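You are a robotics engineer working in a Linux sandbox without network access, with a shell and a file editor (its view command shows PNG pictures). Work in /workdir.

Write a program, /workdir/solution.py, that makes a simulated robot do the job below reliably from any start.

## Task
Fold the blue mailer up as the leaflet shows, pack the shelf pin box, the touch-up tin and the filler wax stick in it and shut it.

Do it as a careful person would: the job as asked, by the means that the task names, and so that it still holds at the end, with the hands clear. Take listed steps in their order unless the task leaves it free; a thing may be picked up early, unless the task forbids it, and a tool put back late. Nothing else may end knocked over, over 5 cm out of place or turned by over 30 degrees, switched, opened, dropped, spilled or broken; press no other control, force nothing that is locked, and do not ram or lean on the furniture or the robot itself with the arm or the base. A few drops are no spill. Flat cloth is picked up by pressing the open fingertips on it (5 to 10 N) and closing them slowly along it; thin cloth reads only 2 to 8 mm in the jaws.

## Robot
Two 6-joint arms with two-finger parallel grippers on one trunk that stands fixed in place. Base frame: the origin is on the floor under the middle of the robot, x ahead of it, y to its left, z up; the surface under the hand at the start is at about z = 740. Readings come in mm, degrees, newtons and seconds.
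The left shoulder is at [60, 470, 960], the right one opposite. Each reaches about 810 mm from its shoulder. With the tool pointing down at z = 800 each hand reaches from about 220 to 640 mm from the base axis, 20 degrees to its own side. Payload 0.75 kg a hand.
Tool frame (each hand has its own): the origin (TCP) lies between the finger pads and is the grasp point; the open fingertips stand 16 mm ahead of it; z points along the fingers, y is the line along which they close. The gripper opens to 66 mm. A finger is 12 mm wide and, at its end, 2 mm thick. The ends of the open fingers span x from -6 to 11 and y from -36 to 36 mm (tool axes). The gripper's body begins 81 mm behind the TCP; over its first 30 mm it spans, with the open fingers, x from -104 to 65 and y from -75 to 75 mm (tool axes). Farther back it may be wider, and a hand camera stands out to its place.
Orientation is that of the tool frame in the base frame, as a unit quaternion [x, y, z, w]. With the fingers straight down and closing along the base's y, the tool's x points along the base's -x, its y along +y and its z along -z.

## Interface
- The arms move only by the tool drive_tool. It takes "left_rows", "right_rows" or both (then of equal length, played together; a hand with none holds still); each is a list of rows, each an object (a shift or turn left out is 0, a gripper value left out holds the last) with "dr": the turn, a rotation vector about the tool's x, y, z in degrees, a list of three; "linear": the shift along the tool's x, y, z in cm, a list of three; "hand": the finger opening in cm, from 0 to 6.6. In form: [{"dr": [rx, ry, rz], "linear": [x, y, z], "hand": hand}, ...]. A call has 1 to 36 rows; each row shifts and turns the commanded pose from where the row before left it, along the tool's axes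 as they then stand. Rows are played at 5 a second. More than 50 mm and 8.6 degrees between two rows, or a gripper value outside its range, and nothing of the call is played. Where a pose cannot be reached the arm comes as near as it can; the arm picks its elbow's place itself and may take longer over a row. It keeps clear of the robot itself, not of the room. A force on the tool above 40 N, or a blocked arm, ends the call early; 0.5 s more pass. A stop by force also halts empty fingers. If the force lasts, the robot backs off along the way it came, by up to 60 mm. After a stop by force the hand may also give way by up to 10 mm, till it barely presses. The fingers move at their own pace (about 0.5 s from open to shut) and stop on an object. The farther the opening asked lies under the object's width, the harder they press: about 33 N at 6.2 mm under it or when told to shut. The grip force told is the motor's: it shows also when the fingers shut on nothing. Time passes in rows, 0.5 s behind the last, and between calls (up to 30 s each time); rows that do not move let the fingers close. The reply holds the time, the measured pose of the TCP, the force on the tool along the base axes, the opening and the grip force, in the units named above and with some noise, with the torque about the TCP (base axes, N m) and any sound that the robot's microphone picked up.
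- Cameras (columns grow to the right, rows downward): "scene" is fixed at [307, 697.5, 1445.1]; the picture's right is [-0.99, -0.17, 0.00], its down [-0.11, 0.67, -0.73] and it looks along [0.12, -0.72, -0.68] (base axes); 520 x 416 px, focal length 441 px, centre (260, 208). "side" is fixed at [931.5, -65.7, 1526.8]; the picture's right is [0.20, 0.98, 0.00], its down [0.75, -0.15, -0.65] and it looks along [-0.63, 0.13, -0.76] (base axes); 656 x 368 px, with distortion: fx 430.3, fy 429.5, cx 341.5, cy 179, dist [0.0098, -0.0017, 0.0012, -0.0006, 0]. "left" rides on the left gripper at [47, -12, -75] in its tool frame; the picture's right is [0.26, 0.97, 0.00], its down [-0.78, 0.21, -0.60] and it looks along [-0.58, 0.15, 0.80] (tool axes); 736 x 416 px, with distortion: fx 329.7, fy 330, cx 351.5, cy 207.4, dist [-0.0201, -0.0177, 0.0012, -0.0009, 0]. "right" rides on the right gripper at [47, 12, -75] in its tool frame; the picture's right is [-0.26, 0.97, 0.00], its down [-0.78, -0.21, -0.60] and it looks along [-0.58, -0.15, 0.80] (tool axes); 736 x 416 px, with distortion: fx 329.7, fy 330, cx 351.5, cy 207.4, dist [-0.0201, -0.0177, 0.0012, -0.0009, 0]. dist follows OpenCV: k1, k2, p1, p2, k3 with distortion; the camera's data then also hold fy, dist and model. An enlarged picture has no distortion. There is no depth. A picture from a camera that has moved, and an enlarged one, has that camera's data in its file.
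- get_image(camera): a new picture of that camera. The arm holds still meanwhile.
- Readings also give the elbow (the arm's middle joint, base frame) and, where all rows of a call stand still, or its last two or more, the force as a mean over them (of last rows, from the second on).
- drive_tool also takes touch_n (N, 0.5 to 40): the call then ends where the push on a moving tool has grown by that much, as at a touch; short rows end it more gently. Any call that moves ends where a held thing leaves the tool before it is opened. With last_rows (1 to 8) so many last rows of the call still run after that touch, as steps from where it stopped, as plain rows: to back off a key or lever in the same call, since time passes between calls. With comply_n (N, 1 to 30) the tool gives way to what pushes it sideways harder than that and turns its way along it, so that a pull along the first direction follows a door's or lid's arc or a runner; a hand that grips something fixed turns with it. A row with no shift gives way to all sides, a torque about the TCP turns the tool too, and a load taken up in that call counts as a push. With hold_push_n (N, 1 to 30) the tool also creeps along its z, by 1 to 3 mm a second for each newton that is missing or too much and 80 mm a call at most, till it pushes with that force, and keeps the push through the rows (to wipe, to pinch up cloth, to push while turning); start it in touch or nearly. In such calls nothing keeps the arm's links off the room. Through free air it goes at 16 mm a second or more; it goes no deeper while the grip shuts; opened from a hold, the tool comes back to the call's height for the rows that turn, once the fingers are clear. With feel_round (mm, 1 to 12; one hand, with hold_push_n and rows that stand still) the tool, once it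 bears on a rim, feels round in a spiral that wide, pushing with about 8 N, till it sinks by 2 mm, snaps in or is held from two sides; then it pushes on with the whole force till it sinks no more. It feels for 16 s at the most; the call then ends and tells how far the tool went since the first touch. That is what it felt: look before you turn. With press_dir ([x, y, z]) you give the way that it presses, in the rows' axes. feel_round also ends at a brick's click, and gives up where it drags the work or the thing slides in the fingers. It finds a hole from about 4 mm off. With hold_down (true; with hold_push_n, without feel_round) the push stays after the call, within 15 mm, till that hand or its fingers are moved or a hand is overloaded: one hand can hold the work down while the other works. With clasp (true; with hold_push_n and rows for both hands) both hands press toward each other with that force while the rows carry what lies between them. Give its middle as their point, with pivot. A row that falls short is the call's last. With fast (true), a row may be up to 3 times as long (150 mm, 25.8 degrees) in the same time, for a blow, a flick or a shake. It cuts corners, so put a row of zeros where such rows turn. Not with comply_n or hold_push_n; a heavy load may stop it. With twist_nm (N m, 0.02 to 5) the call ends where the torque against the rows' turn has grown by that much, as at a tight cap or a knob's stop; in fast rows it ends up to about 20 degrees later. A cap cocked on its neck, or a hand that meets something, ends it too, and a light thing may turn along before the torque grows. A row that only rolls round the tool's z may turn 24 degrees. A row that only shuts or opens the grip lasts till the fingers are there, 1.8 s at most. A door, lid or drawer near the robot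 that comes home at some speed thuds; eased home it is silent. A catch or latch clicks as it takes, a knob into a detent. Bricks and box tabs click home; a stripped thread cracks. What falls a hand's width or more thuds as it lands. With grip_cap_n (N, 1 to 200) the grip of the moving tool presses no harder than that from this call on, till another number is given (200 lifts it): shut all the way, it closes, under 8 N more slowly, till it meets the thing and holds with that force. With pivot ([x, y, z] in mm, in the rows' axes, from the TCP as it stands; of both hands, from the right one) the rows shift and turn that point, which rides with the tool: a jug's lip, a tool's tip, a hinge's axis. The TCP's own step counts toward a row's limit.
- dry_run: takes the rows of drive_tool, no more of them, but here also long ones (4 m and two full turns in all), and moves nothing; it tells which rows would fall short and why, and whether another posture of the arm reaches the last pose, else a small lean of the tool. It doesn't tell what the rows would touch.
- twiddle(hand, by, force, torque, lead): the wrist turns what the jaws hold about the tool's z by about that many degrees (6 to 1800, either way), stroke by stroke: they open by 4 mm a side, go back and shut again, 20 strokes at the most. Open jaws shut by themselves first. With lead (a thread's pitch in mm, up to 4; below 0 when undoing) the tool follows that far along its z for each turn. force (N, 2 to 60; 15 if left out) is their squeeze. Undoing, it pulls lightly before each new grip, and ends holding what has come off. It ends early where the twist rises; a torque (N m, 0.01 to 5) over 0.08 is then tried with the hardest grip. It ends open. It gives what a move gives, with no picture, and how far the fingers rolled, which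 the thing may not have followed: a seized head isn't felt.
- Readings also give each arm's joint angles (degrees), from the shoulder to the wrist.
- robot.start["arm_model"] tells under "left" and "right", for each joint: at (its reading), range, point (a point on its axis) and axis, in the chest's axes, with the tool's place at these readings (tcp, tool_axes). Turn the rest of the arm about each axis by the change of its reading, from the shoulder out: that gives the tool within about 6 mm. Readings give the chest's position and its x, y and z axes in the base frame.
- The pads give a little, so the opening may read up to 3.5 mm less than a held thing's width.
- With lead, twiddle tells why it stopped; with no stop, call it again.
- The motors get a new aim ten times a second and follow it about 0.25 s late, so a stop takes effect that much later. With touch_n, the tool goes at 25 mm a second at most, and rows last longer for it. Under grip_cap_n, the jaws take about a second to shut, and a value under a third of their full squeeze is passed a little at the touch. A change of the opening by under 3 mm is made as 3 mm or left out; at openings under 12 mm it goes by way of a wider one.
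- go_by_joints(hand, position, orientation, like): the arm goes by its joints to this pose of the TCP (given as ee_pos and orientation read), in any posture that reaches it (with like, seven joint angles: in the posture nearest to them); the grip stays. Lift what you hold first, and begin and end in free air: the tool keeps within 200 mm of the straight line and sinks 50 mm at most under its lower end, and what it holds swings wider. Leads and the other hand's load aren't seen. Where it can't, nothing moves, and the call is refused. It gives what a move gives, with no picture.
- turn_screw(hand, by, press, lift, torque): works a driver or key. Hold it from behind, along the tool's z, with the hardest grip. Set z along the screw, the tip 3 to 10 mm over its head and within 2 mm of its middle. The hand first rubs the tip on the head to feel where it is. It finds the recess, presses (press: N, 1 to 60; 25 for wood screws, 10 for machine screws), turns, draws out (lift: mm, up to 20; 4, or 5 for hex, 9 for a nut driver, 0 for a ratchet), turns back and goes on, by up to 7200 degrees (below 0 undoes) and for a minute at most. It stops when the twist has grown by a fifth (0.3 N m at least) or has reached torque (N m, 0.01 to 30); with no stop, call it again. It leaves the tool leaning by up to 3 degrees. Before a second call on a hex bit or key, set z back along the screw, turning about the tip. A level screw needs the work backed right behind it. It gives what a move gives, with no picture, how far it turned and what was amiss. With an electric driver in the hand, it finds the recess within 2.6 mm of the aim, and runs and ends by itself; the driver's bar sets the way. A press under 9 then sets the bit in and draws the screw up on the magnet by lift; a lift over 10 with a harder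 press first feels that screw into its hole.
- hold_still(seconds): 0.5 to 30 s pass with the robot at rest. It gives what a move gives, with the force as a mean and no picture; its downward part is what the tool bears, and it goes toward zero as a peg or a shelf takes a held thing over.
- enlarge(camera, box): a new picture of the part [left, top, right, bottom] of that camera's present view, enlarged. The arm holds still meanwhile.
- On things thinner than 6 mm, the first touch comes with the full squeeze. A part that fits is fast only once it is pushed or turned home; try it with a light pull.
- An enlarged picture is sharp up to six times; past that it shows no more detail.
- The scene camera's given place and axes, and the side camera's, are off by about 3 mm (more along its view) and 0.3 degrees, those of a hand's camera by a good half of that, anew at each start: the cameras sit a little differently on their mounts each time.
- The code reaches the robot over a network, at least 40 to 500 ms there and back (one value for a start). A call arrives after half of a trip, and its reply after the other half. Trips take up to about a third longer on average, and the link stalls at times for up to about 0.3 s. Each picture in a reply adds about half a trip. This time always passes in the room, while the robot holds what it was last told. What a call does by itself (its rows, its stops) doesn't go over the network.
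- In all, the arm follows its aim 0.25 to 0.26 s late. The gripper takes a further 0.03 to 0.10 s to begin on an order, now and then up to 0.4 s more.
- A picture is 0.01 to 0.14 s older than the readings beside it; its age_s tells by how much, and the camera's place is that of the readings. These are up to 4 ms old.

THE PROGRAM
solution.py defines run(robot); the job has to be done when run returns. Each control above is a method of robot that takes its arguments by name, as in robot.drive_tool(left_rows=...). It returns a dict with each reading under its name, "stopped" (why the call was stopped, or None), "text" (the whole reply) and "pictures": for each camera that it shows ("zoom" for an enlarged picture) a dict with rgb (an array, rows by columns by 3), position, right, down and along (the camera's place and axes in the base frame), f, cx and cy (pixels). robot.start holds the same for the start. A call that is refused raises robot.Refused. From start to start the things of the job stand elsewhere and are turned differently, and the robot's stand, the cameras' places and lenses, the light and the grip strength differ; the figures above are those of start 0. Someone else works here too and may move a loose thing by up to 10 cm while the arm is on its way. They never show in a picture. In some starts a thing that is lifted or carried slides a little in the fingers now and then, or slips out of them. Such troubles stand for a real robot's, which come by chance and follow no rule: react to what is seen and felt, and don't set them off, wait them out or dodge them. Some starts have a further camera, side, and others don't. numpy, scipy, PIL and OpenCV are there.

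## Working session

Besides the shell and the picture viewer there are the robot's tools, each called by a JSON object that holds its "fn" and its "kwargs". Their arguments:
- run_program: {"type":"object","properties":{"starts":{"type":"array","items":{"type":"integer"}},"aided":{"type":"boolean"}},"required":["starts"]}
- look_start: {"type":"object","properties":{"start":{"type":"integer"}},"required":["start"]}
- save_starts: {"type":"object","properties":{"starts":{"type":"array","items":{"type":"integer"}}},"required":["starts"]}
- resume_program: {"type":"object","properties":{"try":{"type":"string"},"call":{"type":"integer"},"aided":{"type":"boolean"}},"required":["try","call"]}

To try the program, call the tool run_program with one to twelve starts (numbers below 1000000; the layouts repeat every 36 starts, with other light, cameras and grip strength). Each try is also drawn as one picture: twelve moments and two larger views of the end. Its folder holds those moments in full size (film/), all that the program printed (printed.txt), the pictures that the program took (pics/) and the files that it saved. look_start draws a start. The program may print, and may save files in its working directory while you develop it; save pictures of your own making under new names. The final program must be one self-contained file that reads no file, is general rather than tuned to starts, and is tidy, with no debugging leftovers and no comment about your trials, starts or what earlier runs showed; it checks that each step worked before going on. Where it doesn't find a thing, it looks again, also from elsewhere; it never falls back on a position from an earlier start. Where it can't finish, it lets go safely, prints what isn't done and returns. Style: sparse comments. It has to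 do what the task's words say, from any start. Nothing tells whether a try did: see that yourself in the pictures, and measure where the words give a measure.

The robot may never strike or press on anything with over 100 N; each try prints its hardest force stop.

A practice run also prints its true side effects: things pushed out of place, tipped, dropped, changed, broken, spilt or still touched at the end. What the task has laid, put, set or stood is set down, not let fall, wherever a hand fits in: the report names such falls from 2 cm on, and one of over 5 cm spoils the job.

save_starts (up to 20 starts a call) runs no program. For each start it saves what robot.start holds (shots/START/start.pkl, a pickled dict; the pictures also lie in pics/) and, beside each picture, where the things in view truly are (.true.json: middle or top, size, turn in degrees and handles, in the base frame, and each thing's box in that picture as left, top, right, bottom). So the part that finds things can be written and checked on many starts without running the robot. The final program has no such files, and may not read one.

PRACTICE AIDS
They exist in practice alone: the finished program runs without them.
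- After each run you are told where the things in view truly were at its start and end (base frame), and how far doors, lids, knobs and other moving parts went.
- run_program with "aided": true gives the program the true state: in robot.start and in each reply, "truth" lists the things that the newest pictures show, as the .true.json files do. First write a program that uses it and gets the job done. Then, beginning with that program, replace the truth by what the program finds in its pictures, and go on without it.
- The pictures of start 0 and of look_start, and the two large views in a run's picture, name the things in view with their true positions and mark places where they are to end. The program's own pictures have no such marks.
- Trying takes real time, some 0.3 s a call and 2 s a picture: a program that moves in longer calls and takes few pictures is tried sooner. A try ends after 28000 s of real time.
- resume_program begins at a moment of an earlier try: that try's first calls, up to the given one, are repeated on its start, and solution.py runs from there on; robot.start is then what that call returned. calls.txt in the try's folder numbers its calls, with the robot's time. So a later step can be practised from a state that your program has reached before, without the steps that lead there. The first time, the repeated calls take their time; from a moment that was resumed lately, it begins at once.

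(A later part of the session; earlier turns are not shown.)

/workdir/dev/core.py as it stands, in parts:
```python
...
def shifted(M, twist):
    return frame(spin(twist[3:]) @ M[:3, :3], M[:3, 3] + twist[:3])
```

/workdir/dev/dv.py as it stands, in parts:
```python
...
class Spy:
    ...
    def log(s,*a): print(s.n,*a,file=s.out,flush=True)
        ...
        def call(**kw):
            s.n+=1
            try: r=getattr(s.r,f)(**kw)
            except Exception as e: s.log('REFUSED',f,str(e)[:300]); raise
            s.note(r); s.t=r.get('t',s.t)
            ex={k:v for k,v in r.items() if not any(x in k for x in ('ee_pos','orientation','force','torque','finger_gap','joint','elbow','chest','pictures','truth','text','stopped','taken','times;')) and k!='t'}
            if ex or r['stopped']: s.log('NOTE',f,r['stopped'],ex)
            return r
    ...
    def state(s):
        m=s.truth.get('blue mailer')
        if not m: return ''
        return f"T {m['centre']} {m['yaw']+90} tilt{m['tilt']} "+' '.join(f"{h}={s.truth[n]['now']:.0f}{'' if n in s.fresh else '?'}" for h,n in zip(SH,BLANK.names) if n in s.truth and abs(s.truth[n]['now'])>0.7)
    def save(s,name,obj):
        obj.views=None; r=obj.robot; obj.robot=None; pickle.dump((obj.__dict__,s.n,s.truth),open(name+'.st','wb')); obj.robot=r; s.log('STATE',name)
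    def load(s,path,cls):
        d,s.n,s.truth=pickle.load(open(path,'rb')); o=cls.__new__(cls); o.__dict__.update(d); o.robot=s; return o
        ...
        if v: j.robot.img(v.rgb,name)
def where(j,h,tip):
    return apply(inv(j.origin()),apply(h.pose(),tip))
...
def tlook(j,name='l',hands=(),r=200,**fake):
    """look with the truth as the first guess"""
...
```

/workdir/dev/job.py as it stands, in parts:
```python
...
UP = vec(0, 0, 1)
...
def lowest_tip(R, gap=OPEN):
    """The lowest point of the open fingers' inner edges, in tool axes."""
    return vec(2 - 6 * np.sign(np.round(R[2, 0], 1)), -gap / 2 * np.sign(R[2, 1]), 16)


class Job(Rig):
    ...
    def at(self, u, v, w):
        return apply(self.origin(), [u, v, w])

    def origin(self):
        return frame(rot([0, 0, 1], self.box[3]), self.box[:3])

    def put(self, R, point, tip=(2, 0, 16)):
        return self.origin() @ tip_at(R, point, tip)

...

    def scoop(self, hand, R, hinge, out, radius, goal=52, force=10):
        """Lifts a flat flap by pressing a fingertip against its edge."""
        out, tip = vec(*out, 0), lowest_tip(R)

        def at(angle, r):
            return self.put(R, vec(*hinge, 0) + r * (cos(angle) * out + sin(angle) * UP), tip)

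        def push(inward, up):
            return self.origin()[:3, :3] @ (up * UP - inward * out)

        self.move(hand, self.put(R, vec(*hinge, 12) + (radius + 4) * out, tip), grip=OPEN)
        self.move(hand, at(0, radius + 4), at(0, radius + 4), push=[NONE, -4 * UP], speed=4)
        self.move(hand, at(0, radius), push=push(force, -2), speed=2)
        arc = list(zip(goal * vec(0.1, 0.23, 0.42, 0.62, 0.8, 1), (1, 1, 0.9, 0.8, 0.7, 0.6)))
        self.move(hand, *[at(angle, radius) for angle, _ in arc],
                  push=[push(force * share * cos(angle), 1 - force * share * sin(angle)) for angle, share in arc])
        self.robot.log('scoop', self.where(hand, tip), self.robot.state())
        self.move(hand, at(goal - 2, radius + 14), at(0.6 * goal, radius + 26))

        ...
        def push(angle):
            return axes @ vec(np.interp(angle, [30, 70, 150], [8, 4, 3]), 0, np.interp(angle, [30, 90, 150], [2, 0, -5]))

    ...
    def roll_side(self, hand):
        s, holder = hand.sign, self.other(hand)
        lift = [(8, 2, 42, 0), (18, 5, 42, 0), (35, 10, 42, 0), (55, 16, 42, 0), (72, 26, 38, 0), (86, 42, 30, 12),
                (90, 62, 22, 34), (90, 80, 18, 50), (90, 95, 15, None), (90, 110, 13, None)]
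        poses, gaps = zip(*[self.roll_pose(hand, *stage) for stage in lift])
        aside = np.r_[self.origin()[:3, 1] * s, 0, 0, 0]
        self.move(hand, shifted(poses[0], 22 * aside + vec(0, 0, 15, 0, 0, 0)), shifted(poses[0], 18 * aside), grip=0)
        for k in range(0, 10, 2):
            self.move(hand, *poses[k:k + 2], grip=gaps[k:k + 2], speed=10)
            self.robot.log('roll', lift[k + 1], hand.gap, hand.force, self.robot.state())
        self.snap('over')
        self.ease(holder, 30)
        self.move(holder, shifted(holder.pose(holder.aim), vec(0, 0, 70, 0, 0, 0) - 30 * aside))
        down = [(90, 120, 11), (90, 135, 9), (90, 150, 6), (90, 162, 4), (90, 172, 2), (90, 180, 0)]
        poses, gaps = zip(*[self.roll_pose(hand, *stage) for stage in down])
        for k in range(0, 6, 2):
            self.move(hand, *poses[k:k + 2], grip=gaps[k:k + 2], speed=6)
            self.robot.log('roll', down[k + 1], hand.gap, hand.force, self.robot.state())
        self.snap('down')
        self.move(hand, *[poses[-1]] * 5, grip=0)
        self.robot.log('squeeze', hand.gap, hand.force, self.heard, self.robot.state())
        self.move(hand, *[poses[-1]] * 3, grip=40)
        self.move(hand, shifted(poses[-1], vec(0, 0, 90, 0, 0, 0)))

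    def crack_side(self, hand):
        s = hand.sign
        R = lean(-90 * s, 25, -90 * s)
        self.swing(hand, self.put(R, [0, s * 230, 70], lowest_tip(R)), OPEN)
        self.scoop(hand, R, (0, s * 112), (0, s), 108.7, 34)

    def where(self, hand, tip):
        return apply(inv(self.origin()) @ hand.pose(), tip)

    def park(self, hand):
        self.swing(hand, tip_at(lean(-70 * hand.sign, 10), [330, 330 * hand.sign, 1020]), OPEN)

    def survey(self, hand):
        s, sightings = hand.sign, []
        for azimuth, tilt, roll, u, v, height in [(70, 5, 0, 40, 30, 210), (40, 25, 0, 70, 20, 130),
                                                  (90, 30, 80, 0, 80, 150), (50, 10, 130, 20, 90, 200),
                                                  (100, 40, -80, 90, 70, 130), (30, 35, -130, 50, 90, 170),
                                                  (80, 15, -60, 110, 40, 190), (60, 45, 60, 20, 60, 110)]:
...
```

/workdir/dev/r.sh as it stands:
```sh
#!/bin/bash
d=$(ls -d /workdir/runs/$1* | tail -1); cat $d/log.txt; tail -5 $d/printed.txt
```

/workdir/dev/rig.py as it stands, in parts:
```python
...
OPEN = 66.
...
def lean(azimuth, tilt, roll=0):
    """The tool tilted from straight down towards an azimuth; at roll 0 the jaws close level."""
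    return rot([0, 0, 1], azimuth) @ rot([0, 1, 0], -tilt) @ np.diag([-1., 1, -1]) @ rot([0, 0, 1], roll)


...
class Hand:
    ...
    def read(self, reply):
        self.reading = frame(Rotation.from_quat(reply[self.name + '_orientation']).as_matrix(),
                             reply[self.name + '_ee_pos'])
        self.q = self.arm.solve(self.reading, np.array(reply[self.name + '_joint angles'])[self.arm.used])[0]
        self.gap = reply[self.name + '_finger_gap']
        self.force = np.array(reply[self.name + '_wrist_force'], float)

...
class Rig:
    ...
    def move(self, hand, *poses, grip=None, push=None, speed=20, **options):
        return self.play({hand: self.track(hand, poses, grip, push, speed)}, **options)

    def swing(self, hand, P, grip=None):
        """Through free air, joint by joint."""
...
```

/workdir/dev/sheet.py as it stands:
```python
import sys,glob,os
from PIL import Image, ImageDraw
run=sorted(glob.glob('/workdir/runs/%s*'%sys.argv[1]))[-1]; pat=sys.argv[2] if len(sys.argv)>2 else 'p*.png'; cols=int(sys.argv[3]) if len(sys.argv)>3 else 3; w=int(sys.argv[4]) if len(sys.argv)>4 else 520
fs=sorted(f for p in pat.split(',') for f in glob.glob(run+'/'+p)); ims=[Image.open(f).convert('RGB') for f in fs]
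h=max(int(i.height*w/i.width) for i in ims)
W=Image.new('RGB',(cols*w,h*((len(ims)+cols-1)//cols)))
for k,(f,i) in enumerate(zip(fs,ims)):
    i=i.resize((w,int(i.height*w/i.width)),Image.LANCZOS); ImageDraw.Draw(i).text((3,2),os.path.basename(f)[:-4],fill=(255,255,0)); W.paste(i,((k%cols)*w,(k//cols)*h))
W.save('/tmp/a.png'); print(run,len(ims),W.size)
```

View /tmp/a.png

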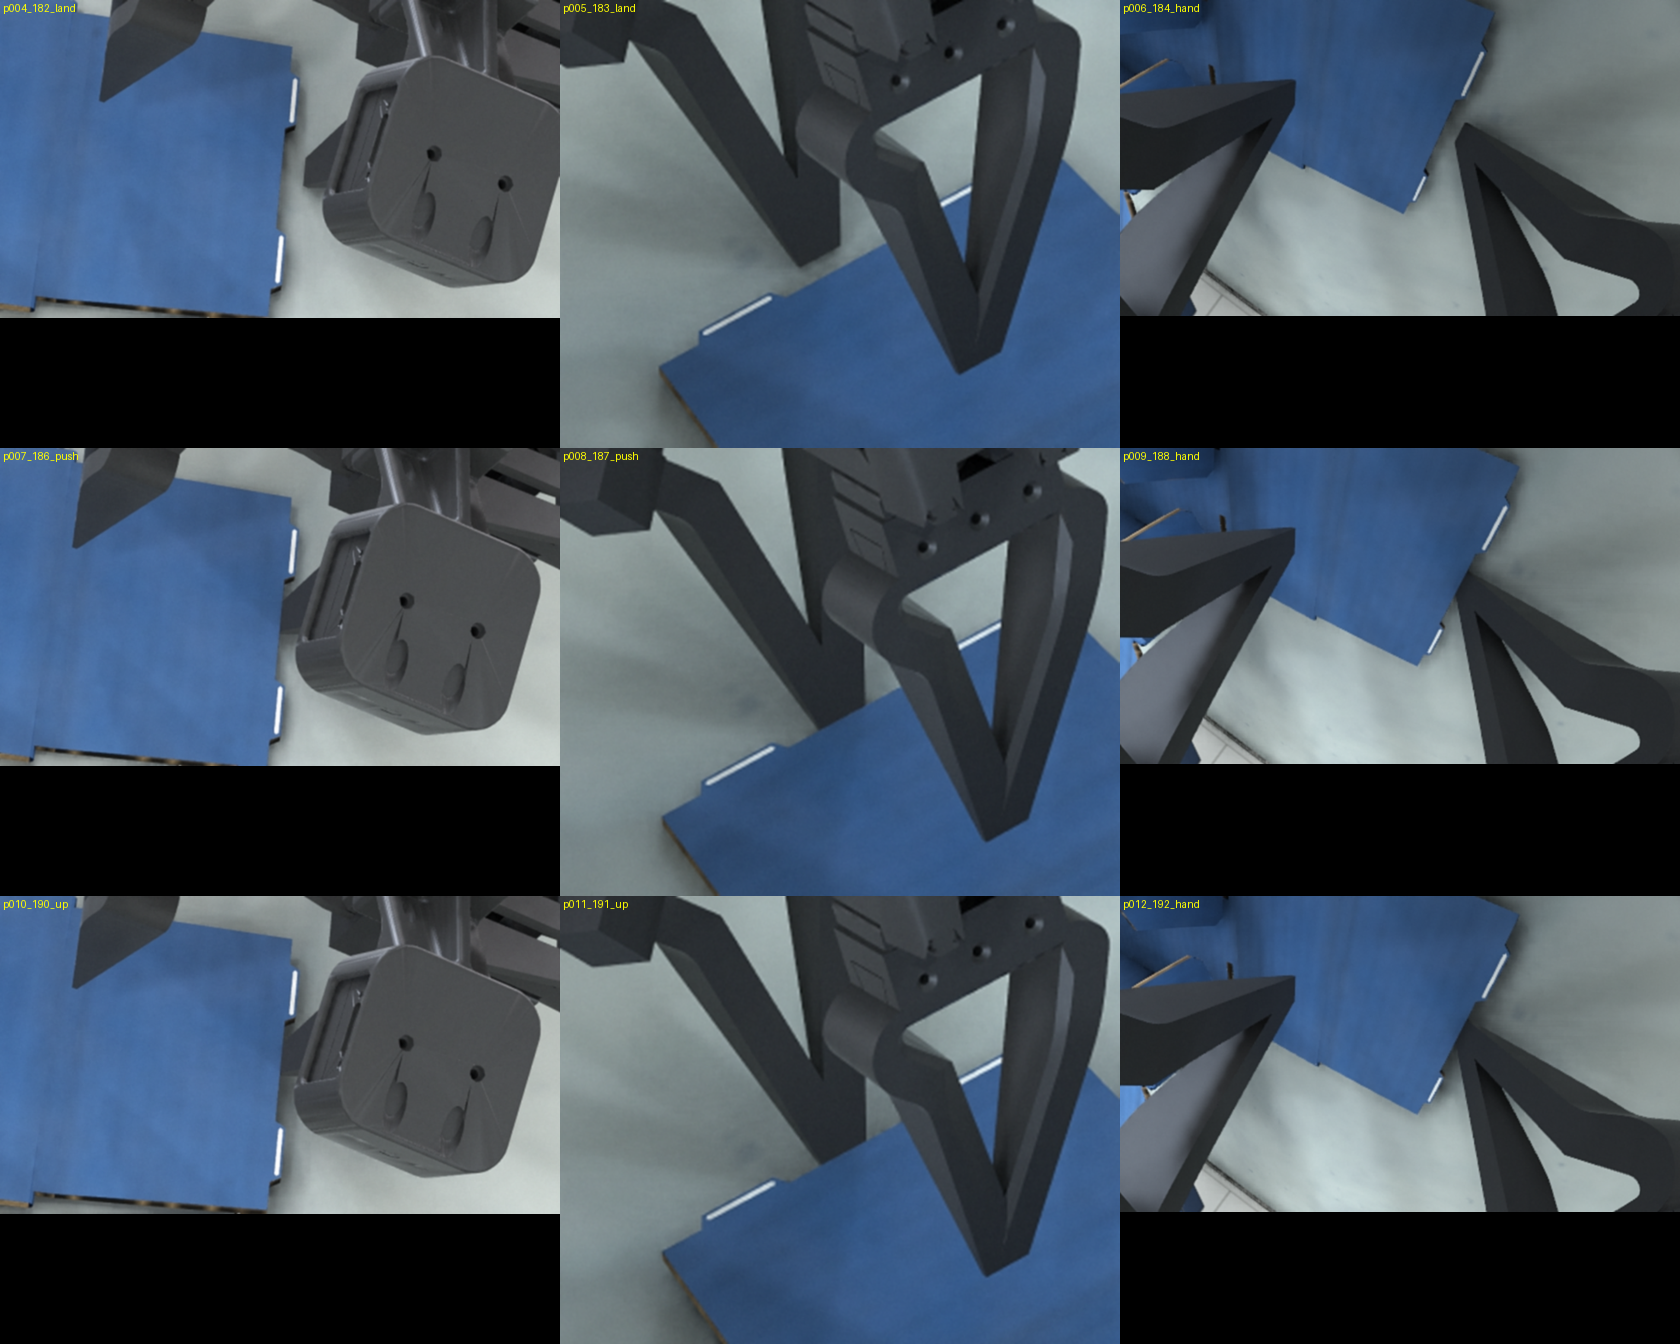

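```bash
cd /workdir; python3 - <<'E'
s=open('dev/job.py').read()
s=s.replace("""        self.move(hand, at(0, radius), push=push(force, -2), speed=2)
""","""        self.move(hand, at(0, radius), push=push(force, -1), speed=2)
        short = (self.where(hand, tip) - vec(*hinge, 0)) @ out - radius
        self.robot.log('short', round(short, 1), hand.force)
        if short > 0.5:
            self.move(hand, at(0, radius - min(short + 1, 4)), push=push(force, 0), speed=2)
""")
open('dev/job.py','w').write(s)
E
cat > solution.py <<'E'
import sys; sys.path.insert(0,'/workdir/dev')
from dv import *
from job import *
def run(robot):
    spy=Spy(robot); j=spy.load('/workdir/runs/030_start2/wall.st',Job)
    L,Rr=j.left,j.right
    tlook(j,'a')
    j.crack_side(L); tlook(j,'crack',[L])
    spy.save('crack',j)
    j.roll_side(L); tlook(j,'roll',[L])
    spy.save('roll',j)
E
python3 dev/fake.py
```

```text
left [ 16.  11.  92. -10.  26. -78.] [ 55.  35. 133.  98.  57.  60.] step 24.2
right [  55.   31.   79.    3.   54. -121.] [  57.   45.   84.    3.   63. -119.] step 2.9
```

{"fn": "resume_program", "kwargs": {"try": "030_start2", "call": 176, "aided": true}}

```text
start 2: the program ran to its end; ended at 455 s after 32 calls; force stops 0; side effects: none; picture: runs/032_start2/film.png
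truly, at the start (base frame, mm): blue mailer middle [355.0, 51.0, 741.0], turned -98.0 degrees; shelf pin box middle [428.0, 408.0, 749.0], turned -58.0 degrees; blue mailer inside top [359.0, 51.0, 743.0], turned -98.0 degrees; touch-up tin middle [602.0, 251.0, 749.0], turned -122.0 degrees; filler wax stick middle [445.0, -258.0, 748.0], turned -22.0 degrees; blue mailer right outer wall middle [338.0, -71.0, 741.0], turned to -0.0 degrees (shut 90.0, open 0.0); blue mailer right wall top middle [333.0, -105.0, 741.0], turned to 0.0 degrees (shut 90.0, open 0.0); blue mailer right back ear middle [421.0, -73.0, 741.0], turned to 0.0 degrees (shut 90.0, open 0.0); blue mailer right front ear middle [257.0, -50.0, 741.0], turned to -0.0 degrees (shut 90.0, open 0.0); blue mailer right inner wall middle [328.0, -138.0, 741.0], turned to 0.0 degrees (shut 90.0, open 0.0); blue mailer left inner wall middle [381.0, 241.0, 741.0], turned to 0.0 degrees (shut 90.0, open 0.0); blue mailer back wall middle [439.0, 40.0, 741.0], turned to -0.0 degrees (shut 90.0, open 0.0); blue mailer left wall top middle [376.0, 208.0, 741.0], turned to 0.0 degrees (shut 90.0, open 0.0); blue mailer front wall middle [271.0, 63.0, 741.0], turned to 0.0 degrees (shut 90.0, open 0.0); blue mailer right lid wing middle [506.0, -75.0, 741.0], turned to 0.0 degrees (shut 90.0, open 0.0); blue mailer left outer wall middle [372.0, 174.0, 741.0], turned to -0.0 degrees (shut 90.0, open 0.0)
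truly, at the end (base frame, mm): blue mailer middle [341.0, 4.0, 741.0], turned -94.0 degrees; shelf pin box middle [428.0, 408.0, 749.0], turned -58.0 degrees; blue mailer inside top [345.0, 3.0, 743.0], turned -94.0 degrees; touch-up tin middle [602.0, 251.0, 749.0], turned -122.0 degrees; filler wax stick middle [445.0, -258.0, 748.0], turned -22.0 degrees; blue mailer left back ear middle [390.0, 89.0, 777.0], turned to 93.2 degrees (shut 90.0, open 0.0); blue mailer left front ear middle [317.0, 95.0, 771.0], turned to 91.5 degrees (shut 90.0, open 0.0); blue mailer right front ear middle [272.0, -104.0, 770.0], turned to -15.6 degrees (shut 90.0, open 0.0); blue mailer right back ear middle [402.0, -114.0, 767.0], turned to -16.3 degrees (shut 90.0, open 0.0); blue mailer right outer wall middle [332.0, -120.0, 742.0], turned to 0.0 degrees (shut 90.0, open 0.0); blue mailer front wall middle [287.0, 8.0, 772.0], turned to 88.4 degrees (shut 90.0, open 0.0); blue mailer left outer wall middle [351.0, 127.0, 742.0], turned to 0.4 degrees (shut 90.0, open 0.0); blue mailer left lid wing middle [472.0, 97.0, 821.0], turned to 14.8 degrees (shut 90.0, open 0.0); blue mailer back wall middle [405.0, -1.0, 770.0], turned to 70.4 degrees (shut 90.0, open 0.0); blue mailer right lid wing middle [457.0, -110.0, 816.0], turned to 0.5 degrees (shut 90.0, open 0.0); blue mailer right wall top middle [329.0, -154.0, 742.0], turned to 0.1 degrees (shut 90.0, open 0.0)
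truly, parts that move: blue mailer right outer wall turns from 90 (shut) to 0 (open) degrees: -0 at the start, -0 to -0 on the way, 0 at the end; blue mailer right wall top turns from 90 (shut) to 0 (open) degrees: 0 at the start, 0 to 0.1 on the way, 0.1 at the end; blue mailer right back ear turns from 90 (shut) to 0 (open) degrees: 0 at the start, -16.3 to 0 on the way, -16.3 at the end; blue mailer right front ear turns from 90 (shut) to 0 (open) degrees: -0 at the start, -15.6 to -0 on the way, -15.6 at the end; blue mailer right inner wall turns from 90 (shut) to 0 (open) degrees: 0 at the start, 0 to 0.1 on the way, 0.1 at the end; blue mailer left inner wall turns from 90 (shut) to 0 (open) degrees: 0 at the start, -0.3 to 0 on the way, -0.3 at the end; blue mailer back wall turns from 90 (shut) to 0 (open) degrees: -0 at the start, -0 to 70.4 on the way, 70.4 at the end; blue mailer left wall top turns from 90 (shut) to 0 (open) degrees: 0 at the start, -0.4 to 0.1 on the way, -0.4 at the end
```

```bash
cd /workdir; dev/r.sh 032; python3 dev/sheet.py 032 'p*_[cord][rvo]*.png' 4 480
```

```text
178 LOOK a [341.7   7.  740.   -4.5] 0.91 T [341.0, 5.0, 741.0] -4.0 tilt0 front=88 back=70 lid=-52 lfe=94 lbe=93 lw=15? rfe=-16 rbe=-16
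182 short -0.6 [-8.2 15.8  3.4]
183 scoop [ -2.9 198.9  59. ] T [341.0, 4.0, 741.0] -5.0 tilt0 front=88 back=70 lid=-52? lfe=94 lbe=93 lw=15? rfe=-16 rbe=-16
187 LOOK crack [341.9   6.6 740.   -4.7] 0.88 T [341.0, 4.0, 741.0] -5.0 tilt0 front=88 back=70 lid=-52? lfe=94 lbe=93 lw=15? rfe=-16 rbe=-16
187 STATE crack
189 roll (18, 5, 42, 0) 0.0 [ 4.1 -1.5 -5.3] T [341.0, 4.0, 741.0] -5.0 tilt0 front=88 back=70 lid=-52? lfe=94 lbe=93 lw=15? rfe=-16 rbe=-16
190 roll (55, 16, 42, 0) 0.0 [ 0.1  0.7 -4.8] T [341.0, 4.0, 741.0] -5.0 tilt0 front=88 back=70 lid=-52? lfe=94 lbe=93 lw=15? rfe=-16 rbe=-16
191 roll (86, 42, 30, 12) 12.1 [-4.5  5.2  1.6] T [341.0, 4.0, 741.0] -5.0 tilt0 front=88 back=70 lid=-52? lfe=94 lbe=93 lw=15 rfe=-16 rbe=-16
192 roll (90, 80, 18, 50) 49.5 [-4.8  6.7  0.1] T [341.0, 4.0, 741.0] -5.0 tilt0 front=88 back=70 lid=-52? lfe=94 lbe=93 lw=15 rfe=-16 rbe=-16
193 roll (90, 110, 13, None) 49.5 [-4.4  7.2  0.6] T [341.0, 4.0, 741.0] -5.0 tilt0 front=88 back=70 lid=-52? lfe=94 lbe=93 lw=15 rfe=-16 rbe=-16
198 roll (90, 135, 9) 38.5 [-5.6  7.5  2.2] T [341.0, 4.0, 741.0] -5.0 tilt0 front=88 back=70 lid=-52? lfe=94 lbe=93 lw=15 rfe=-16 rbe=-16
199 roll (90, 162, 4) 22.7 [-4.8  6.6  2. ] T [341.0, 4.0, 741.0] -5.0 tilt0 front=88 back=70 lid=-52? lfe=94 lbe=93 lw=15 rfe=-16 rbe=-16
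200 roll (90, 180, 0) 10.6 [-4.9  7.1  1.4] T [341.0, 4.0, 741.0] -5.0 tilt0 front=88 back=70 lid=-52? lfe=94 lbe=93 lw=15 rfe=-16 rbe=-16
203 squeeze 1.8 [-4.5  7.2  1.7]  T [341.0, 4.0, 742.0] -5.0 tilt0 front=88 back=70 lid=-52? lfe=91 lbe=93 lw=15 rfe=-16 rbe=-16
208 LOOK roll [342.2   5.9 740.   -4.5] 0.91 T [341.0, 4.0, 741.0] -4.0 tilt0 front=88 back=70 lid=-52? lfe=92 lbe=93 lw=15 rfe=-16 rbe=-16
208 STATE roll
/workdir/runs/032_start2 10 (1920, 1152)
```

View /tmp/a.png

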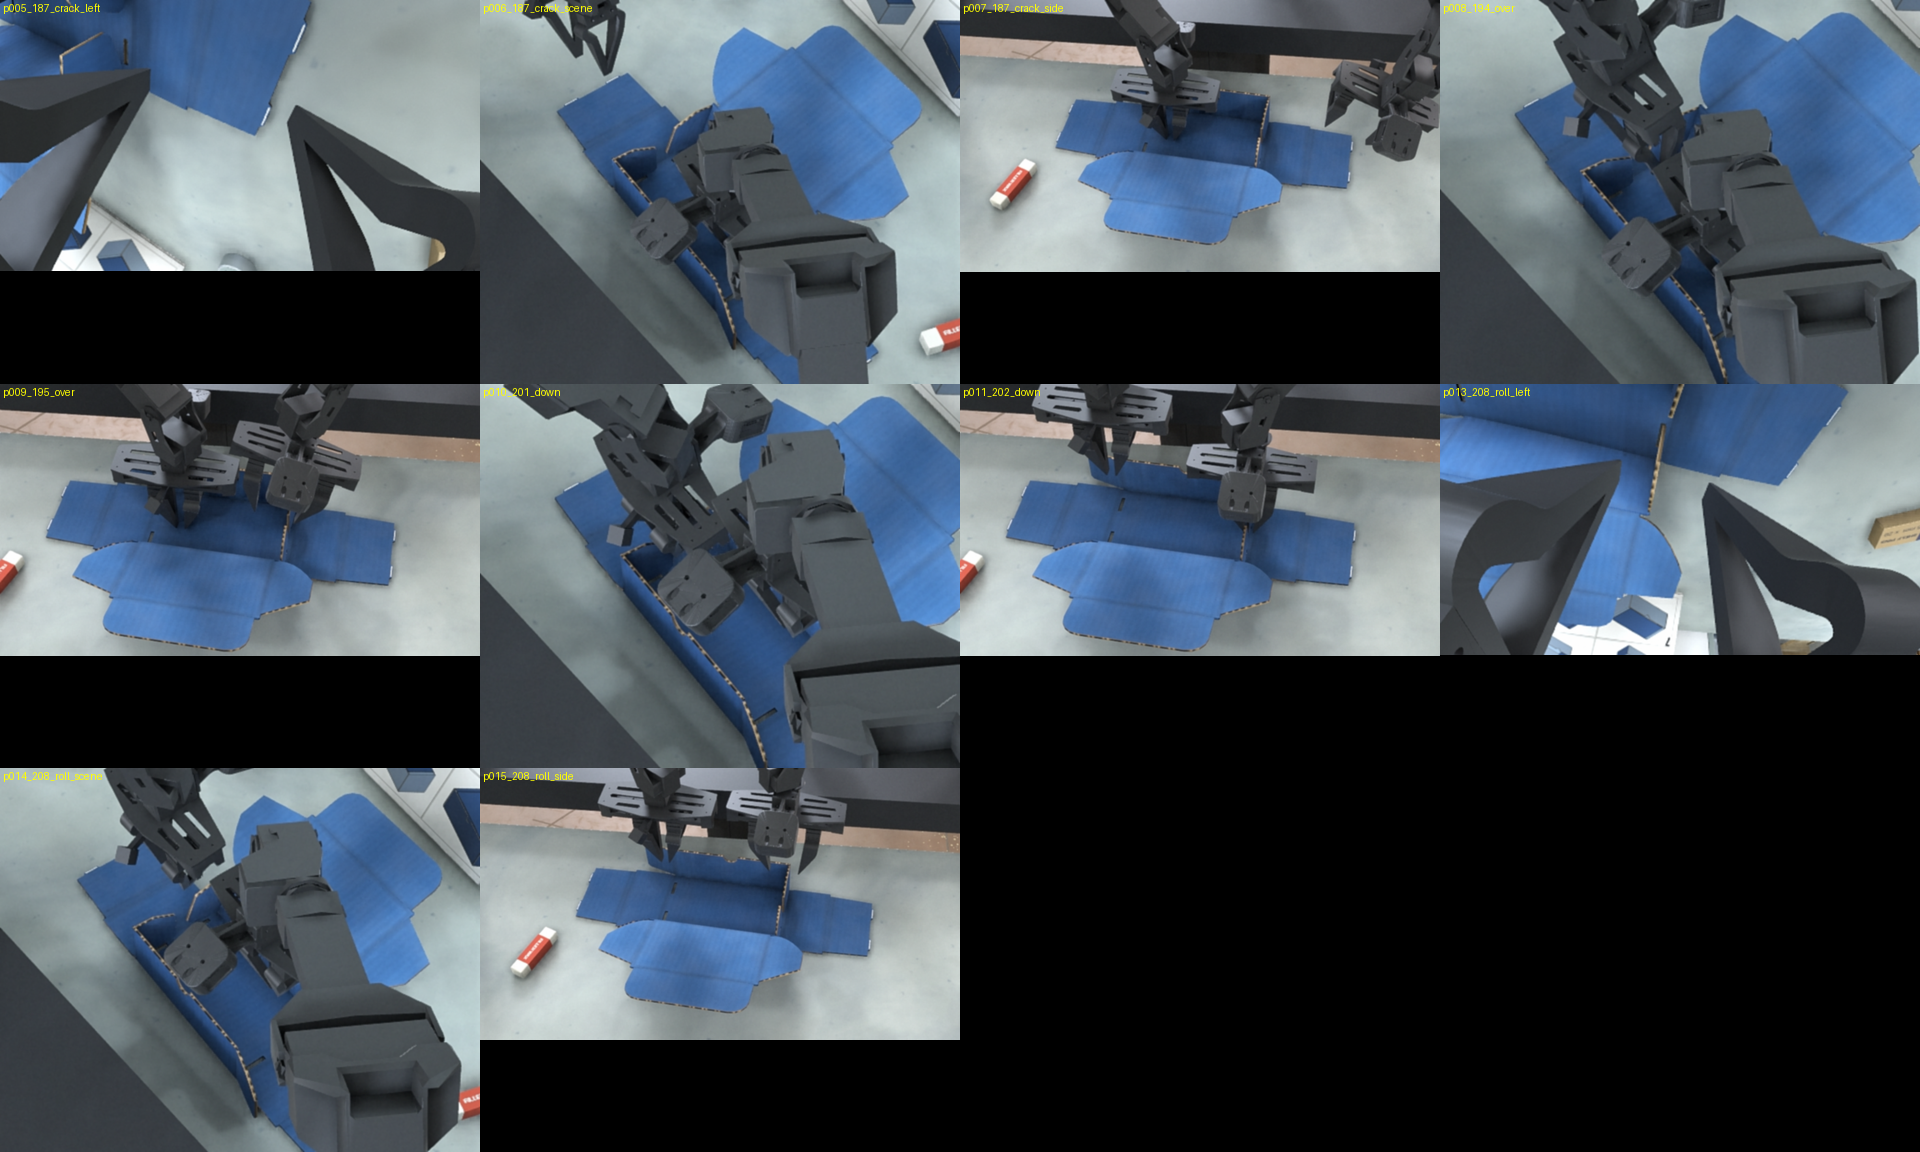

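```bash
cd /workdir; cat > solution.py <<'E'
import sys; sys.path.insert(0,'/workdir/dev')
from dv import *
from job import *
def run(robot):
    spy=Spy(robot); j=spy.load('/workdir/runs/030_start2/wall.st',Job)
    L,Rr=j.left,j.right
    for tilt,F,speed,u in ((25,10,20,0),(25,6,4,0),(15,10,4,0),(40,8,4,0)):
        R=lean(-90,tilt,-90); tip=lowest_tip(R)
        j.swing(L,j.put(R,[0,240,50],tip),OPEN); tlook(j,'a',[L]); ax=j.origin()[:3,:3]
        def step(v,w,f,speed=4):
            j.move(L,j.put(R,[u,v,w],tip),push=ax@vec(*f),speed=speed)
            t=spy.truth
            spy.log(v,w,f,j.where(L,tip),L.force,[t.get('left '+n,{}).get('now') for n in ('outer','top','inner')])
        spy.log('VARIANT',tilt,F,speed)
        step(224,12,(0,0,0),20); step(224,0,(0,0,-4))
        step(220.7,0,(0,-F,-1),2)
        for v,w in ((220.5,6),(219.5,15),(217,26),(212,40)):
            step(v,w,(0,-F,1-F*w/127),speed)
        step(235,40,(0,0,0),20); step(240,20,(0,0,0),20)
        if sum(spy.truth['left '+n]['now'] for n in ('outer','top','inner'))>4:
            step(205,40,(0,0,0),20); step(205,3,(0,0,-3),10); step(205,40,(0,0,0),20)
E
python3 dev/fake.py 2>&1 | tail -3
```

```text
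left [ 20.  11. 115.  22.  30. -47.] [ 46.  28. 127.  77.  43.  18.] step 6.8
```

{"fn": "resume_program", "kwargs": {"try": "030_start2", "call": 176, "aided": true}}

```text
start 2: the program ran to its end; ended at 484 s after 64 calls; force stops 0; side effects: sp box is still touched; picture: runs/033_start2/film.png
truly, at the start (base frame, mm): blue mailer middle [355.0, 51.0, 741.0], turned -98.0 degrees; shelf pin box middle [428.0, 408.0, 749.0], turned -58.0 degrees; blue mailer inside top [359.0, 51.0, 743.0], turned -98.0 degrees; touch-up tin middle [602.0, 251.0, 749.0], turned -122.0 degrees; filler wax stick middle [445.0, -258.0, 748.0], turned -22.0 degrees; blue mailer right outer wall middle [338.0, -71.0, 741.0], turned to -0.0 degrees (shut 90.0, open 0.0); blue mailer right wall top middle [333.0, -105.0, 741.0], turned to 0.0 degrees (shut 90.0, open 0.0); blue mailer right back ear middle [421.0, -73.0, 741.0], turned to 0.0 degrees (shut 90.0, open 0.0); blue mailer right front ear middle [257.0, -50.0, 741.0], turned to -0.0 degrees (shut 90.0, open 0.0); blue mailer right inner wall middle [328.0, -138.0, 741.0], turned to 0.0 degrees (shut 90.0, open 0.0); blue mailer left inner wall middle [381.0, 241.0, 741.0], turned to 0.0 degrees (shut 90.0, open 0.0); blue mailer back wall middle [439.0, 40.0, 741.0], turned to -0.0 degrees (shut 90.0, open 0.0); blue mailer left wall top middle [376.0, 208.0, 741.0], turned to 0.0 degrees (shut 90.0, open 0.0); blue mailer front wall middle [271.0, 63.0, 741.0], turned to 0.0 degrees (shut 90.0, open 0.0); blue mailer right lid wing middle [506.0, -75.0, 741.0], turned to 0.0 degrees (shut 90.0, open 0.0); blue mailer left outer wall middle [372.0, 174.0, 741.0], turned to -0.0 degrees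 (shut 90.0, open 0.0)
truly, at the end (base frame, mm): blue mailer middle [341.0, 4.0, 741.0], turned -95.0 degrees; shelf pin box middle [428.0, 408.0, 749.0], turned -58.0 degrees; blue mailer inside top [345.0, 4.0, 743.0], turned -95.0 degrees; touch-up tin middle [602.0, 251.0, 749.0], turned -122.0 degrees; filler wax stick middle [445.0, -258.0, 748.0], turned -22.0 degrees; blue mailer left inner wall middle [356.0, 194.0, 744.0], turned to 0.3 degrees (shut 90.0, open 0.0); blue mailer right outer wall middle [331.0, -120.0, 742.0], turned to 0.0 degrees (shut 90.0, open 0.0); blue mailer front wall middle [286.0, 8.0, 772.0], turned to 88.5 degrees (shut 90.0, open 0.0); blue mailer left wall top middle [353.0, 161.0, 742.0], turned to 4.1 degrees (shut 90.0, open 0.0); blue mailer back wall middle [405.0, -1.0, 770.0], turned to 70.4 degrees (shut 90.0, open 0.0); blue mailer right front ear middle [270.0, -104.0, 770.0], turned to -15.6 degrees (shut 90.0, open 0.0); blue mailer right back ear middle [401.0, -114.0, 767.0], turned to -16.3 degrees (shut 90.0, open 0.0); blue mailer left outer wall middle [351.0, 128.0, 741.0], turned to -0.0 degrees (shut 90.0, open 0.0); blue mailer right wall top middle [328.0, -153.0, 742.0], turned to 0.1 degrees (shut 90.0, open 0.0); blue mailer left front ear middle [317.0, 94.0, 771.0], turned to 94.0 degrees (shut 90.0, open 0.0); blue mailer left back ear middle [389.0, 89.0, 777.0], turned to 93.2 degrees (shut 90.0, open 0.0)
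truly, parts that move: blue mailer right outer wall turns from 90 (shut) to 0 (open) degrees: -0 at the start, -0 to -0 on the way, 0 at the end; blue mailer right wall top turns from 90 (shut) to 0 (open) degrees: 0 at the start, 0 to 0.1 on the way, 0.1 at the end; blue mailer right back ear turns from 90 (shut) to 0 (open) degrees: 0 at the start, -16.3 to 0 on the way, -16.3 at the end; blue mailer right front ear turns from 90 (shut) to 0 (open) degrees: -0 at the start, -15.6 to -0 on the way, -15.6 at the end; blue mailer right inner wall turns from 90 (shut) to 0 (open) degrees: 0 at the start, 0 to 0.1 on the way, 0.1 at the end; blue mailer left inner wall turns from 90 (shut) to 0 (open) degrees: 0 at the start, -1.5 to 15.6 on the way, 0.3 at the end; blue mailer back wall turns from 90 (shut) to 0 (open) degrees: -0 at the start, -0 to 70.4 on the way, 70.4 at the end; blue mailer left wall top turns from 90 (shut) to 0 (open) degrees: 0 at the start, 0 to 21.6 on the way, 4.1 at the end
```

```bash
cd /workdir; dev/r.sh 033 | cut -c1-130
```

```text
180 LOOK a [341.9   6.9 740.   -4.5] 0.9 T [341.0, 5.0, 741.0] -4.0 tilt0 front=88 back=70 lid=-52? lfe=94 lbe=93? lw=15? rfe=-16 
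180 VARIANT 25 10 20
181 224 12 (0, 0, 0) [ -0.5 224.5  14.4] [-5.2  2.6  2.6] [0.4, 0.1, -0.1]
182 224 0 (0, 0, -4) [ -1.8 224.   -0.6] [-3.9  3.   5.3] [0.4, 0.1, -0.1]
183 220.7 0 (0, -10, -1) [ -2.1 220.8   0.1] [-6.  14.4  2.7] [0.5, 0.1, -0.1]
184 220.5 6 (0, -10, 0.5275590551181102) [ -1.9 220.    3.2] [-1.5 13.6 -5.3] [1.9, 0.1, -0.1]
185 219.5 15 (0, -10, -0.1811023622047243) [ -1.6 218.9  13. ] [-1.  11.5 -3.9] [-0.0, 6.5, 6.7]
186 217 26 (0, -10, -1.047244094488189) [ -1.6 214.4  26. ] [-0.9  7.9 -3.3] [-0.0, 12.8, 12.7]
187 212 40 (0, -10, -2.1496062992125986) [ -1.8 208.3  40.2] [ 0.3  5.9 -3.7] [2.5, 19.5, 15.3]
188 235 40 (0, 0, 0) [ -1.9 234.2  38.4] [ 5.6 -4.4 -4.3] [0.1, 3.9, 0.5]
189 240 20 (0, 0, 0) [ -0.2 239.9  21.3] [ 1.  -0.3  3. ] [0.1, 3.9, 0.5]
190 205 40 (0, 0, 0) [ -1.6 206.   37.7] [-1.4  1.6 -5.2] [0.1, 3.9, 0.5]
191 205 3 (0, 0, -3) [ -3.  205.7   2.6] [ 2.1 -0.4  2.9] [-0.0, 1.4, -1.5]
192 205 40 (0, 0, 0) [ -2.  205.9  40. ] [-1.5  0.8 -4.8] [-0.0, 3.0, -0.6]
196 LOOK a [341.7   6.6 740.   -4.6] 0.89 T [341.0, 4.0, 741.0] -5.0 tilt0 front=88 back=70 lid=-52? lfe=94 lbe=93? lw=15? lt=3 rf
196 VARIANT 25 6 4
197 224 12 (0, 0, 0) [ -0.5 224.9  14.4] [-4.5  3.3  2.1] [-0.0, 3.0, -0.6]
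198 224 0 (0, 0, -4) [  0.1 224.4   0.2] [-1.5  1.5  3.1] [-0.0, 3.0, -0.6]
199 220.7 0 (0, -6, -1) [ -1.1 220.5   0.4] [-6.3  9.   2.6] [-0.0, 2.9, -0.6]
200 220.5 6 (0, -6, 0.7165354330708662) [ -1.2 219.8   7.1] [-0.9  5.7 -5.5] [-0.0, 6.2, 2.2]
201 219.5 15 (0, -6, 0.2913385826771654) [ -1.1 218.4  15.6] [-1.4  6.1 -4.4] [-0.0, 10.4, 6.0]
202 217 26 (0, -6, -0.22834645669291342) [ -1.  215.2  26.2] [-1.3  6.2 -4. ] [2.7, 12.8, 8.2]
203 212 40 (0, -6, -0.889763779527559) [ -1.8 208.9  40.7] [-0.4  4.5 -5.3] [8.8, 15.0, 9.9]
204 235 40 (0, 0, 0) [ -1.6 234.8  39.7] [ 5.2 -3.8 -3.6] [0.2, 4.4, 0.9]
205 240 20 (0, 0, 0) [ -0.3 240.2  21.9] [ 1.7 -0.4  2.6] [0.2, 4.4, 0.9]
206 205 40 (0, 0, 0) [ -1.2 206.6  38.6] [-1.8  1.2 -5.1] [0.2, 4.4, 0.9]
207 205 3 (0, 0, -3) [ -2.8 206.2   2.6] [2.1 0.5 2.7] [-0.0, 1.6, -1.4]
208 205 40 (0, 0, 0) [ -2.7 205.5  38. ] [-1.3 -0.3 -4.1] [-0.0, 3.0, -0.6]
212 LOOK a [341.5   6.4 740.   -4.6] 0.89 T [341.0, 4.0, 741.0] -5.0 tilt0 front=88 back=70 lid=-52? lfe=94 lbe=93 lw=15? lt=3 rfe
212 VARIANT 15 10 4
213 224 12 (0, 0, 0) [ -0.7 225.   13.6] [-5.   3.9  2.9] [-0.0, 3.0, -0.6]
214 224 0 (0, 0, -4) [ -0.2 223.8   0.3] [ 0.1 -0.2  2.5] [-0.0, 3.0, -0.6]
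215 220.7 0 (0, -10, -1) [ -1.8 220.2   0.8] [-7.7 15.6  2.2] [-0.0, 3.5, -0.6]
216 220.5 6 (0, -10, 0.5275590551181102) [ -1.9 219.5   5. ] [-0.7 11.8 -4.7] [-0.0, 5.6, 1.6]
217 219.5 15 (0, -10, -0.1811023622047243) [ -1.8 217.9  15.2] [-1.7  9.8 -3.6] [-0.0, 10.4, 6.4]
218 217 26 (0, -10, -1.047244094488189) [ -1.9 213.3  26.6] [-1.3  7.9 -2.4] [-0.0, 16.1, 11.9]
219 212 40 (0, -10, -2.1496062992125986) [ -1.6 206.5  41.4] [-0.5  5.6 -4.1] [3.0, 21.6, 15.6]
220 235 40 (0, 0, 0) [ -0.6 234.1  39. ] [ 7.  -3.5 -2.6] [0.0, 5.7, 1.8]
221 240 20 (0, 0, 0) [ -0.8 240.2  21.9] [ 1.2 -0.9  3.4] [0.0, 5.7, 1.8]
222 205 40 (0, 0, 0) [ -1.5 207.   38.9] [-0.5  2.  -5.2] [0.0, 5.7, 1.8]
223 205 3 (0, 0, -3) [ -2.9 206.1   2.1] [ 1.3 -0.8  3.4] [-0.0, 1.5, -1.4]
224 205 40 (0, 0, 0) [ -1.6 204.4  38.9] [-1.4  0.6 -4.2] [-0.0, 4.1, 0.3]
228 LOOK a [341.9   6.3 740.   -4.7] 0.88 T [341.0, 4.0, 741.0] -5.0 tilt0 front=88 back=70 lid=-52? lfe=94 lbe=93? lw=15? lt=4 rf
228 VARIANT 40 8 4
229 224 12 (0, 0, 0) [ -0.2 224.6  14.1] [-4.7  4.1  3.6] [-0.0, 4.1, 0.3]
230 224 0 (0, 0, -4) [ -0.6 224.7  -0.1] [-2.4  3.8  6.7] [-0.0, 4.1, 0.3]
231 220.7 0 (0, -8, -1) [ -1.3 216.    1.6] [-4.5  5.   3.1] [0.2, 5.8, 1.7]
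232 220.5 6 (0, -8, 0.6220472440944882) [ -2.2 213.3   8.6] [ 2.3 -0.4 -5.6] [2.7, 7.4, 3.0]
233 219.5 15 (0, -8, 0.055118110236220486) [ -3.5 212.1  17.1] [ 4.5 -1.7 -5.5] [5.2, 8.8, 4.0]
234 217 26 (0, -8, -0.6377952755905512) [ -5.7 210.7  25.5] [-1.3  1.  -4.7] [7.3, 10.5, 5.5]
235 212 40 (0, -8, -1.5196850393700787) [ -4.6 206.1  40.3] [-1.6  0.7 -5.4] [12.3, 12.6, 7.1]
236 235 40 (0, 0, 0) [ -2.1 235.6  39.3] [ 5.  -3.6 -5.1] [0.0, 5.8, 2.0]
237 240 20 (0, 0, 0) [ -1.9 240.9  21.9] [ 0.8 -1.4  2.1] [0.0, 5.8, 2.0]
238 205 40 (0, 0, 0) [ -2.6 206.4  39.4] [-1.3  1.3 -5. ] [0.0, 5.8, 2.0]
239 205 3 (0, 0, -3) [ -2.4 206.    2.7] [-4.6  3.9  6.7] [-0.0, 1.3, -1.5]
240 205 40 (0, 0, 0) [ -3.3 205.7  37.7] [ 4.5 -2.7 -4.5] [-0.0, 4.1, 0.3]
```

```bash
cd /workdir; python3 - <<'E'
s=open('dev/job.py').read()
a=s.index("    def crack_side"); b=s.index("    def where")
s=s[:a]+'''    def crack_side(self, hand):
        s, axes = hand.sign, self.origin()[:3, :3]
        R = lean(-90 * s, 25, -90 * s)

        def at(v, w):
            return self.put(R, [0, s * v, w], lowest_tip(R))

        self.swing(hand, at(232, 70), OPEN)
        self.move(hand, at(224, 12))
        self.move(hand, at(224, 0), push=-4 * UP, speed=4)
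        for v, w, speed in ((220.7, 0, 2), (220.5, 6, 4), (219.5, 15, 4), (212, 40, 5), (200, 62, 6)):
            self.move(hand, at(v, w), push=axes @ vec(0, -7.5 * s, 0.5 - w / 20), speed=speed)
        self.robot.log('scoop', self.where(hand, lowest_tip(R)), self.robot.state())
        self.call('hold_still', seconds=3)
        self.move(hand, at(215, 55), at(245, 45))

'''+s[b:]
s=s.replace("""        lift = [(8, 2, 42, 0), (18, 5, 42, 0), (35, 10, 42, 0), (55, 16, 42, 0), (72, 26, 38, 0), (86, 42, 30, 12),
                (90, 62, 22, 34), (90, 80, 18, 50), (90, 95, 15, None), (90, 110, 13, None)]""",
"""        lift = [(1, 17, 42, 0), (14, 21, 42, 0), (32, 26, 42, 0), (52, 32, 42, 0), (70, 40, 36, 0), (85, 52, 28, 14),
                (90, 68, 21, 36), (90, 82, 18, 50), (90, 95, 15, None), (90, 110, 13, None)]""")
s=s.replace("def scoop(self, hand, R, hinge, out, radius, goal=52, force=10):","def scoop(self, hand, R, hinge, out, radius, goal=52, force=10):")
s=s.replace("""self.move(hand, shifted(poses[0], 22 * aside + vec(0, 0, 15, 0, 0, 0)), shifted(poses[0], 18 * aside), grip=0)""",
"""self.move(hand, *[shifted(poses[0], 30 * aside + vec(0, 0, 30, 0, 0, 0))] * 3, grip=0)
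        self.move(hand, shifted(poses[0], 18 * aside), speed=12)""")
open('dev/job.py','w').write(s)
E
cat > solution.py <<'E'
import sys; sys.path.insert(0,'/workdir/dev')
from dv import *
from job import *
def run(robot):
    spy=Spy(robot); j=spy.load('/workdir/runs/030_start2/wall.st',Job)
    L,Rr=j.left,j.right
    tlook(j,'a')
    j.crack_side(L); tlook(j,'crack',[L])
    spy.save('crack',j)
    j.roll_side(L); tlook(j,'roll',[L])
    spy.save('roll',j)
E
python3 dev/fake.py
```

```text
left [ 14.  11.  92. -10.  26. -78.] [ 55.  35. 134.  98.  57.  60.] step 21.9
right [  55.   31.   79.    3.   54. -121.] [  57.   45.   84.    3.   63. -119.] step 2.9
```

{"fn": "resume_program", "kwargs": {"try": "030_start2", "call": 176, "aided": true}}

```text
start 2: the program ran to its end; ended at 463 s after 37 calls; force stops 0; side effects: none; picture: runs/034_start2/film.png
truly, at the start (base frame, mm): blue mailer middle [355.0, 51.0, 741.0], turned -98.0 degrees; shelf pin box middle [428.0, 408.0, 749.0], turned -58.0 degrees; blue mailer inside top [359.0, 51.0, 743.0], turned -98.0 degrees; touch-up tin middle [602.0, 251.0, 749.0], turned -122.0 degrees; filler wax stick middle [445.0, -258.0, 748.0], turned -22.0 degrees; blue mailer right outer wall middle [338.0, -71.0, 741.0], turned to -0.0 degrees (shut 90.0, open 0.0); blue mailer right wall top middle [333.0, -105.0, 741.0], turned to 0.0 degrees (shut 90.0, open 0.0); blue mailer right back ear middle [421.0, -73.0, 741.0], turned to 0.0 degrees (shut 90.0, open 0.0); blue mailer right front ear middle [257.0, -50.0, 741.0], turned to -0.0 degrees (shut 90.0, open 0.0); blue mailer right inner wall middle [328.0, -138.0, 741.0], turned to 0.0 degrees (shut 90.0, open 0.0); blue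 mailer left inner wall middle [381.0, 241.0, 741.0], turned to 0.0 degrees (shut 90.0, open 0.0); blue mailer back wall middle [439.0, 40.0, 741.0], turned to -0.0 degrees (shut 90.0, open 0.0); blue mailer left wall top middle [376.0, 208.0, 741.0], turned to 0.0 degrees (shut 90.0, open 0.0); blue mailer front wall middle [271.0, 63.0, 741.0], turned to 0.0 degrees (shut 90.0, open 0.0); blue mailer right lid wing middle [506.0, -75.0, 741.0], turned to 0.0 degrees (shut 90.0, open 0.0); blue mailer left outer wall middle [372.0, 174.0, 741.0], turned to -0.0 degrees (shut 90.0, open 0.0)
truly, at the end (base frame, mm): blue mailer middle [341.0, 4.0, 742.0], turned -94.0 degrees; shelf pin box middle [428.0, 408.0, 749.0], turned -58.0 degrees; blue mailer inside top [345.0, 4.0, 743.0], turned -94.0 degrees; touch-up tin middle [602.0, 251.0, 749.0], turned -122.0 degrees; filler wax stick middle [445.0, -258.0, 748.0], turned -22.0 degrees; blue mailer left back ear middle [389.0, 89.0, 777.0], turned to 93.2 degrees (shut 90.0, open 0.0); blue mailer left front ear middle [317.0, 95.0, 771.0], turned to 91.1 degrees (shut 90.0, open 0.0); blue mailer right front ear middle [271.0, -104.0, 770.0], turned to -15.6 degrees (shut 90.0, open 0.0); blue mailer right back ear middle [402.0, -114.0, 767.0], turned to -16.0 degrees (shut 90.0, open 0.0); blue mailer right outer wall middle [331.0, -120.0, 742.0], turned to 0.1 degrees (shut 90.0, open 0.0); blue mailer front wall middle [286.0, 8.0, 772.0], turned to 88.2 degrees (shut 90.0, open 0.0); blue mailer left outer wall middle [350.0, 127.0, 742.0], turned to 0.4 degrees (shut 90.0, open 0.0); blue mailer left lid wing middle [471.0, 98.0, 821.0], turned to 14.8 degrees (shut 90.0, open 0.0); blue mailer back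 wall middle [405.0, -1.0, 770.0], turned to 70.4 degrees (shut 90.0, open 0.0); blue mailer right lid wing middle [457.0, -110.0, 816.0], turned to 0.5 degrees (shut 90.0, open 0.0); blue mailer right wall top middle [329.0, -154.0, 742.0], turned to 0.1 degrees (shut 90.0, open 0.0)
truly, parts that move: blue mailer right outer wall turns from 90 (shut) to 0 (open) degrees: -0 at the start, -0 to 0.1 on the way, 0.1 at the end; blue mailer right wall top turns from 90 (shut) to 0 (open) degrees: 0 at the start, 0 to 0.1 on the way, 0.1 at the end; blue mailer right back ear turns from 90 (shut) to 0 (open) degrees: 0 at the start, -16.3 to 0 on the way, -16 at the end; blue mailer right front ear turns from 90 (shut) to 0 (open) degrees: -0 at the start, -15.6 to -0 on the way, -15.6 at the end; blue mailer right inner wall turns from 90 (shut) to 0 (open) degrees: 0 at the start, 0 to 0.1 on the way, 0.1 at the end; blue mailer left inner wall turns from 90 (shut) to 0 (open) degrees: 0 at the start, -0.3 to 5.2 on the way, -0.3 at the end; blue mailer back wall turns from 90 (shut) to 0 (open) degrees: -0 at the start, -0 to 70.4 on the way, 70.4 at the end; blue mailer left wall top turns from 90 (shut) to 0 (open) degrees: 0 at the start, -0.4 to 5.2 on the way, -0.4 at the end
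```

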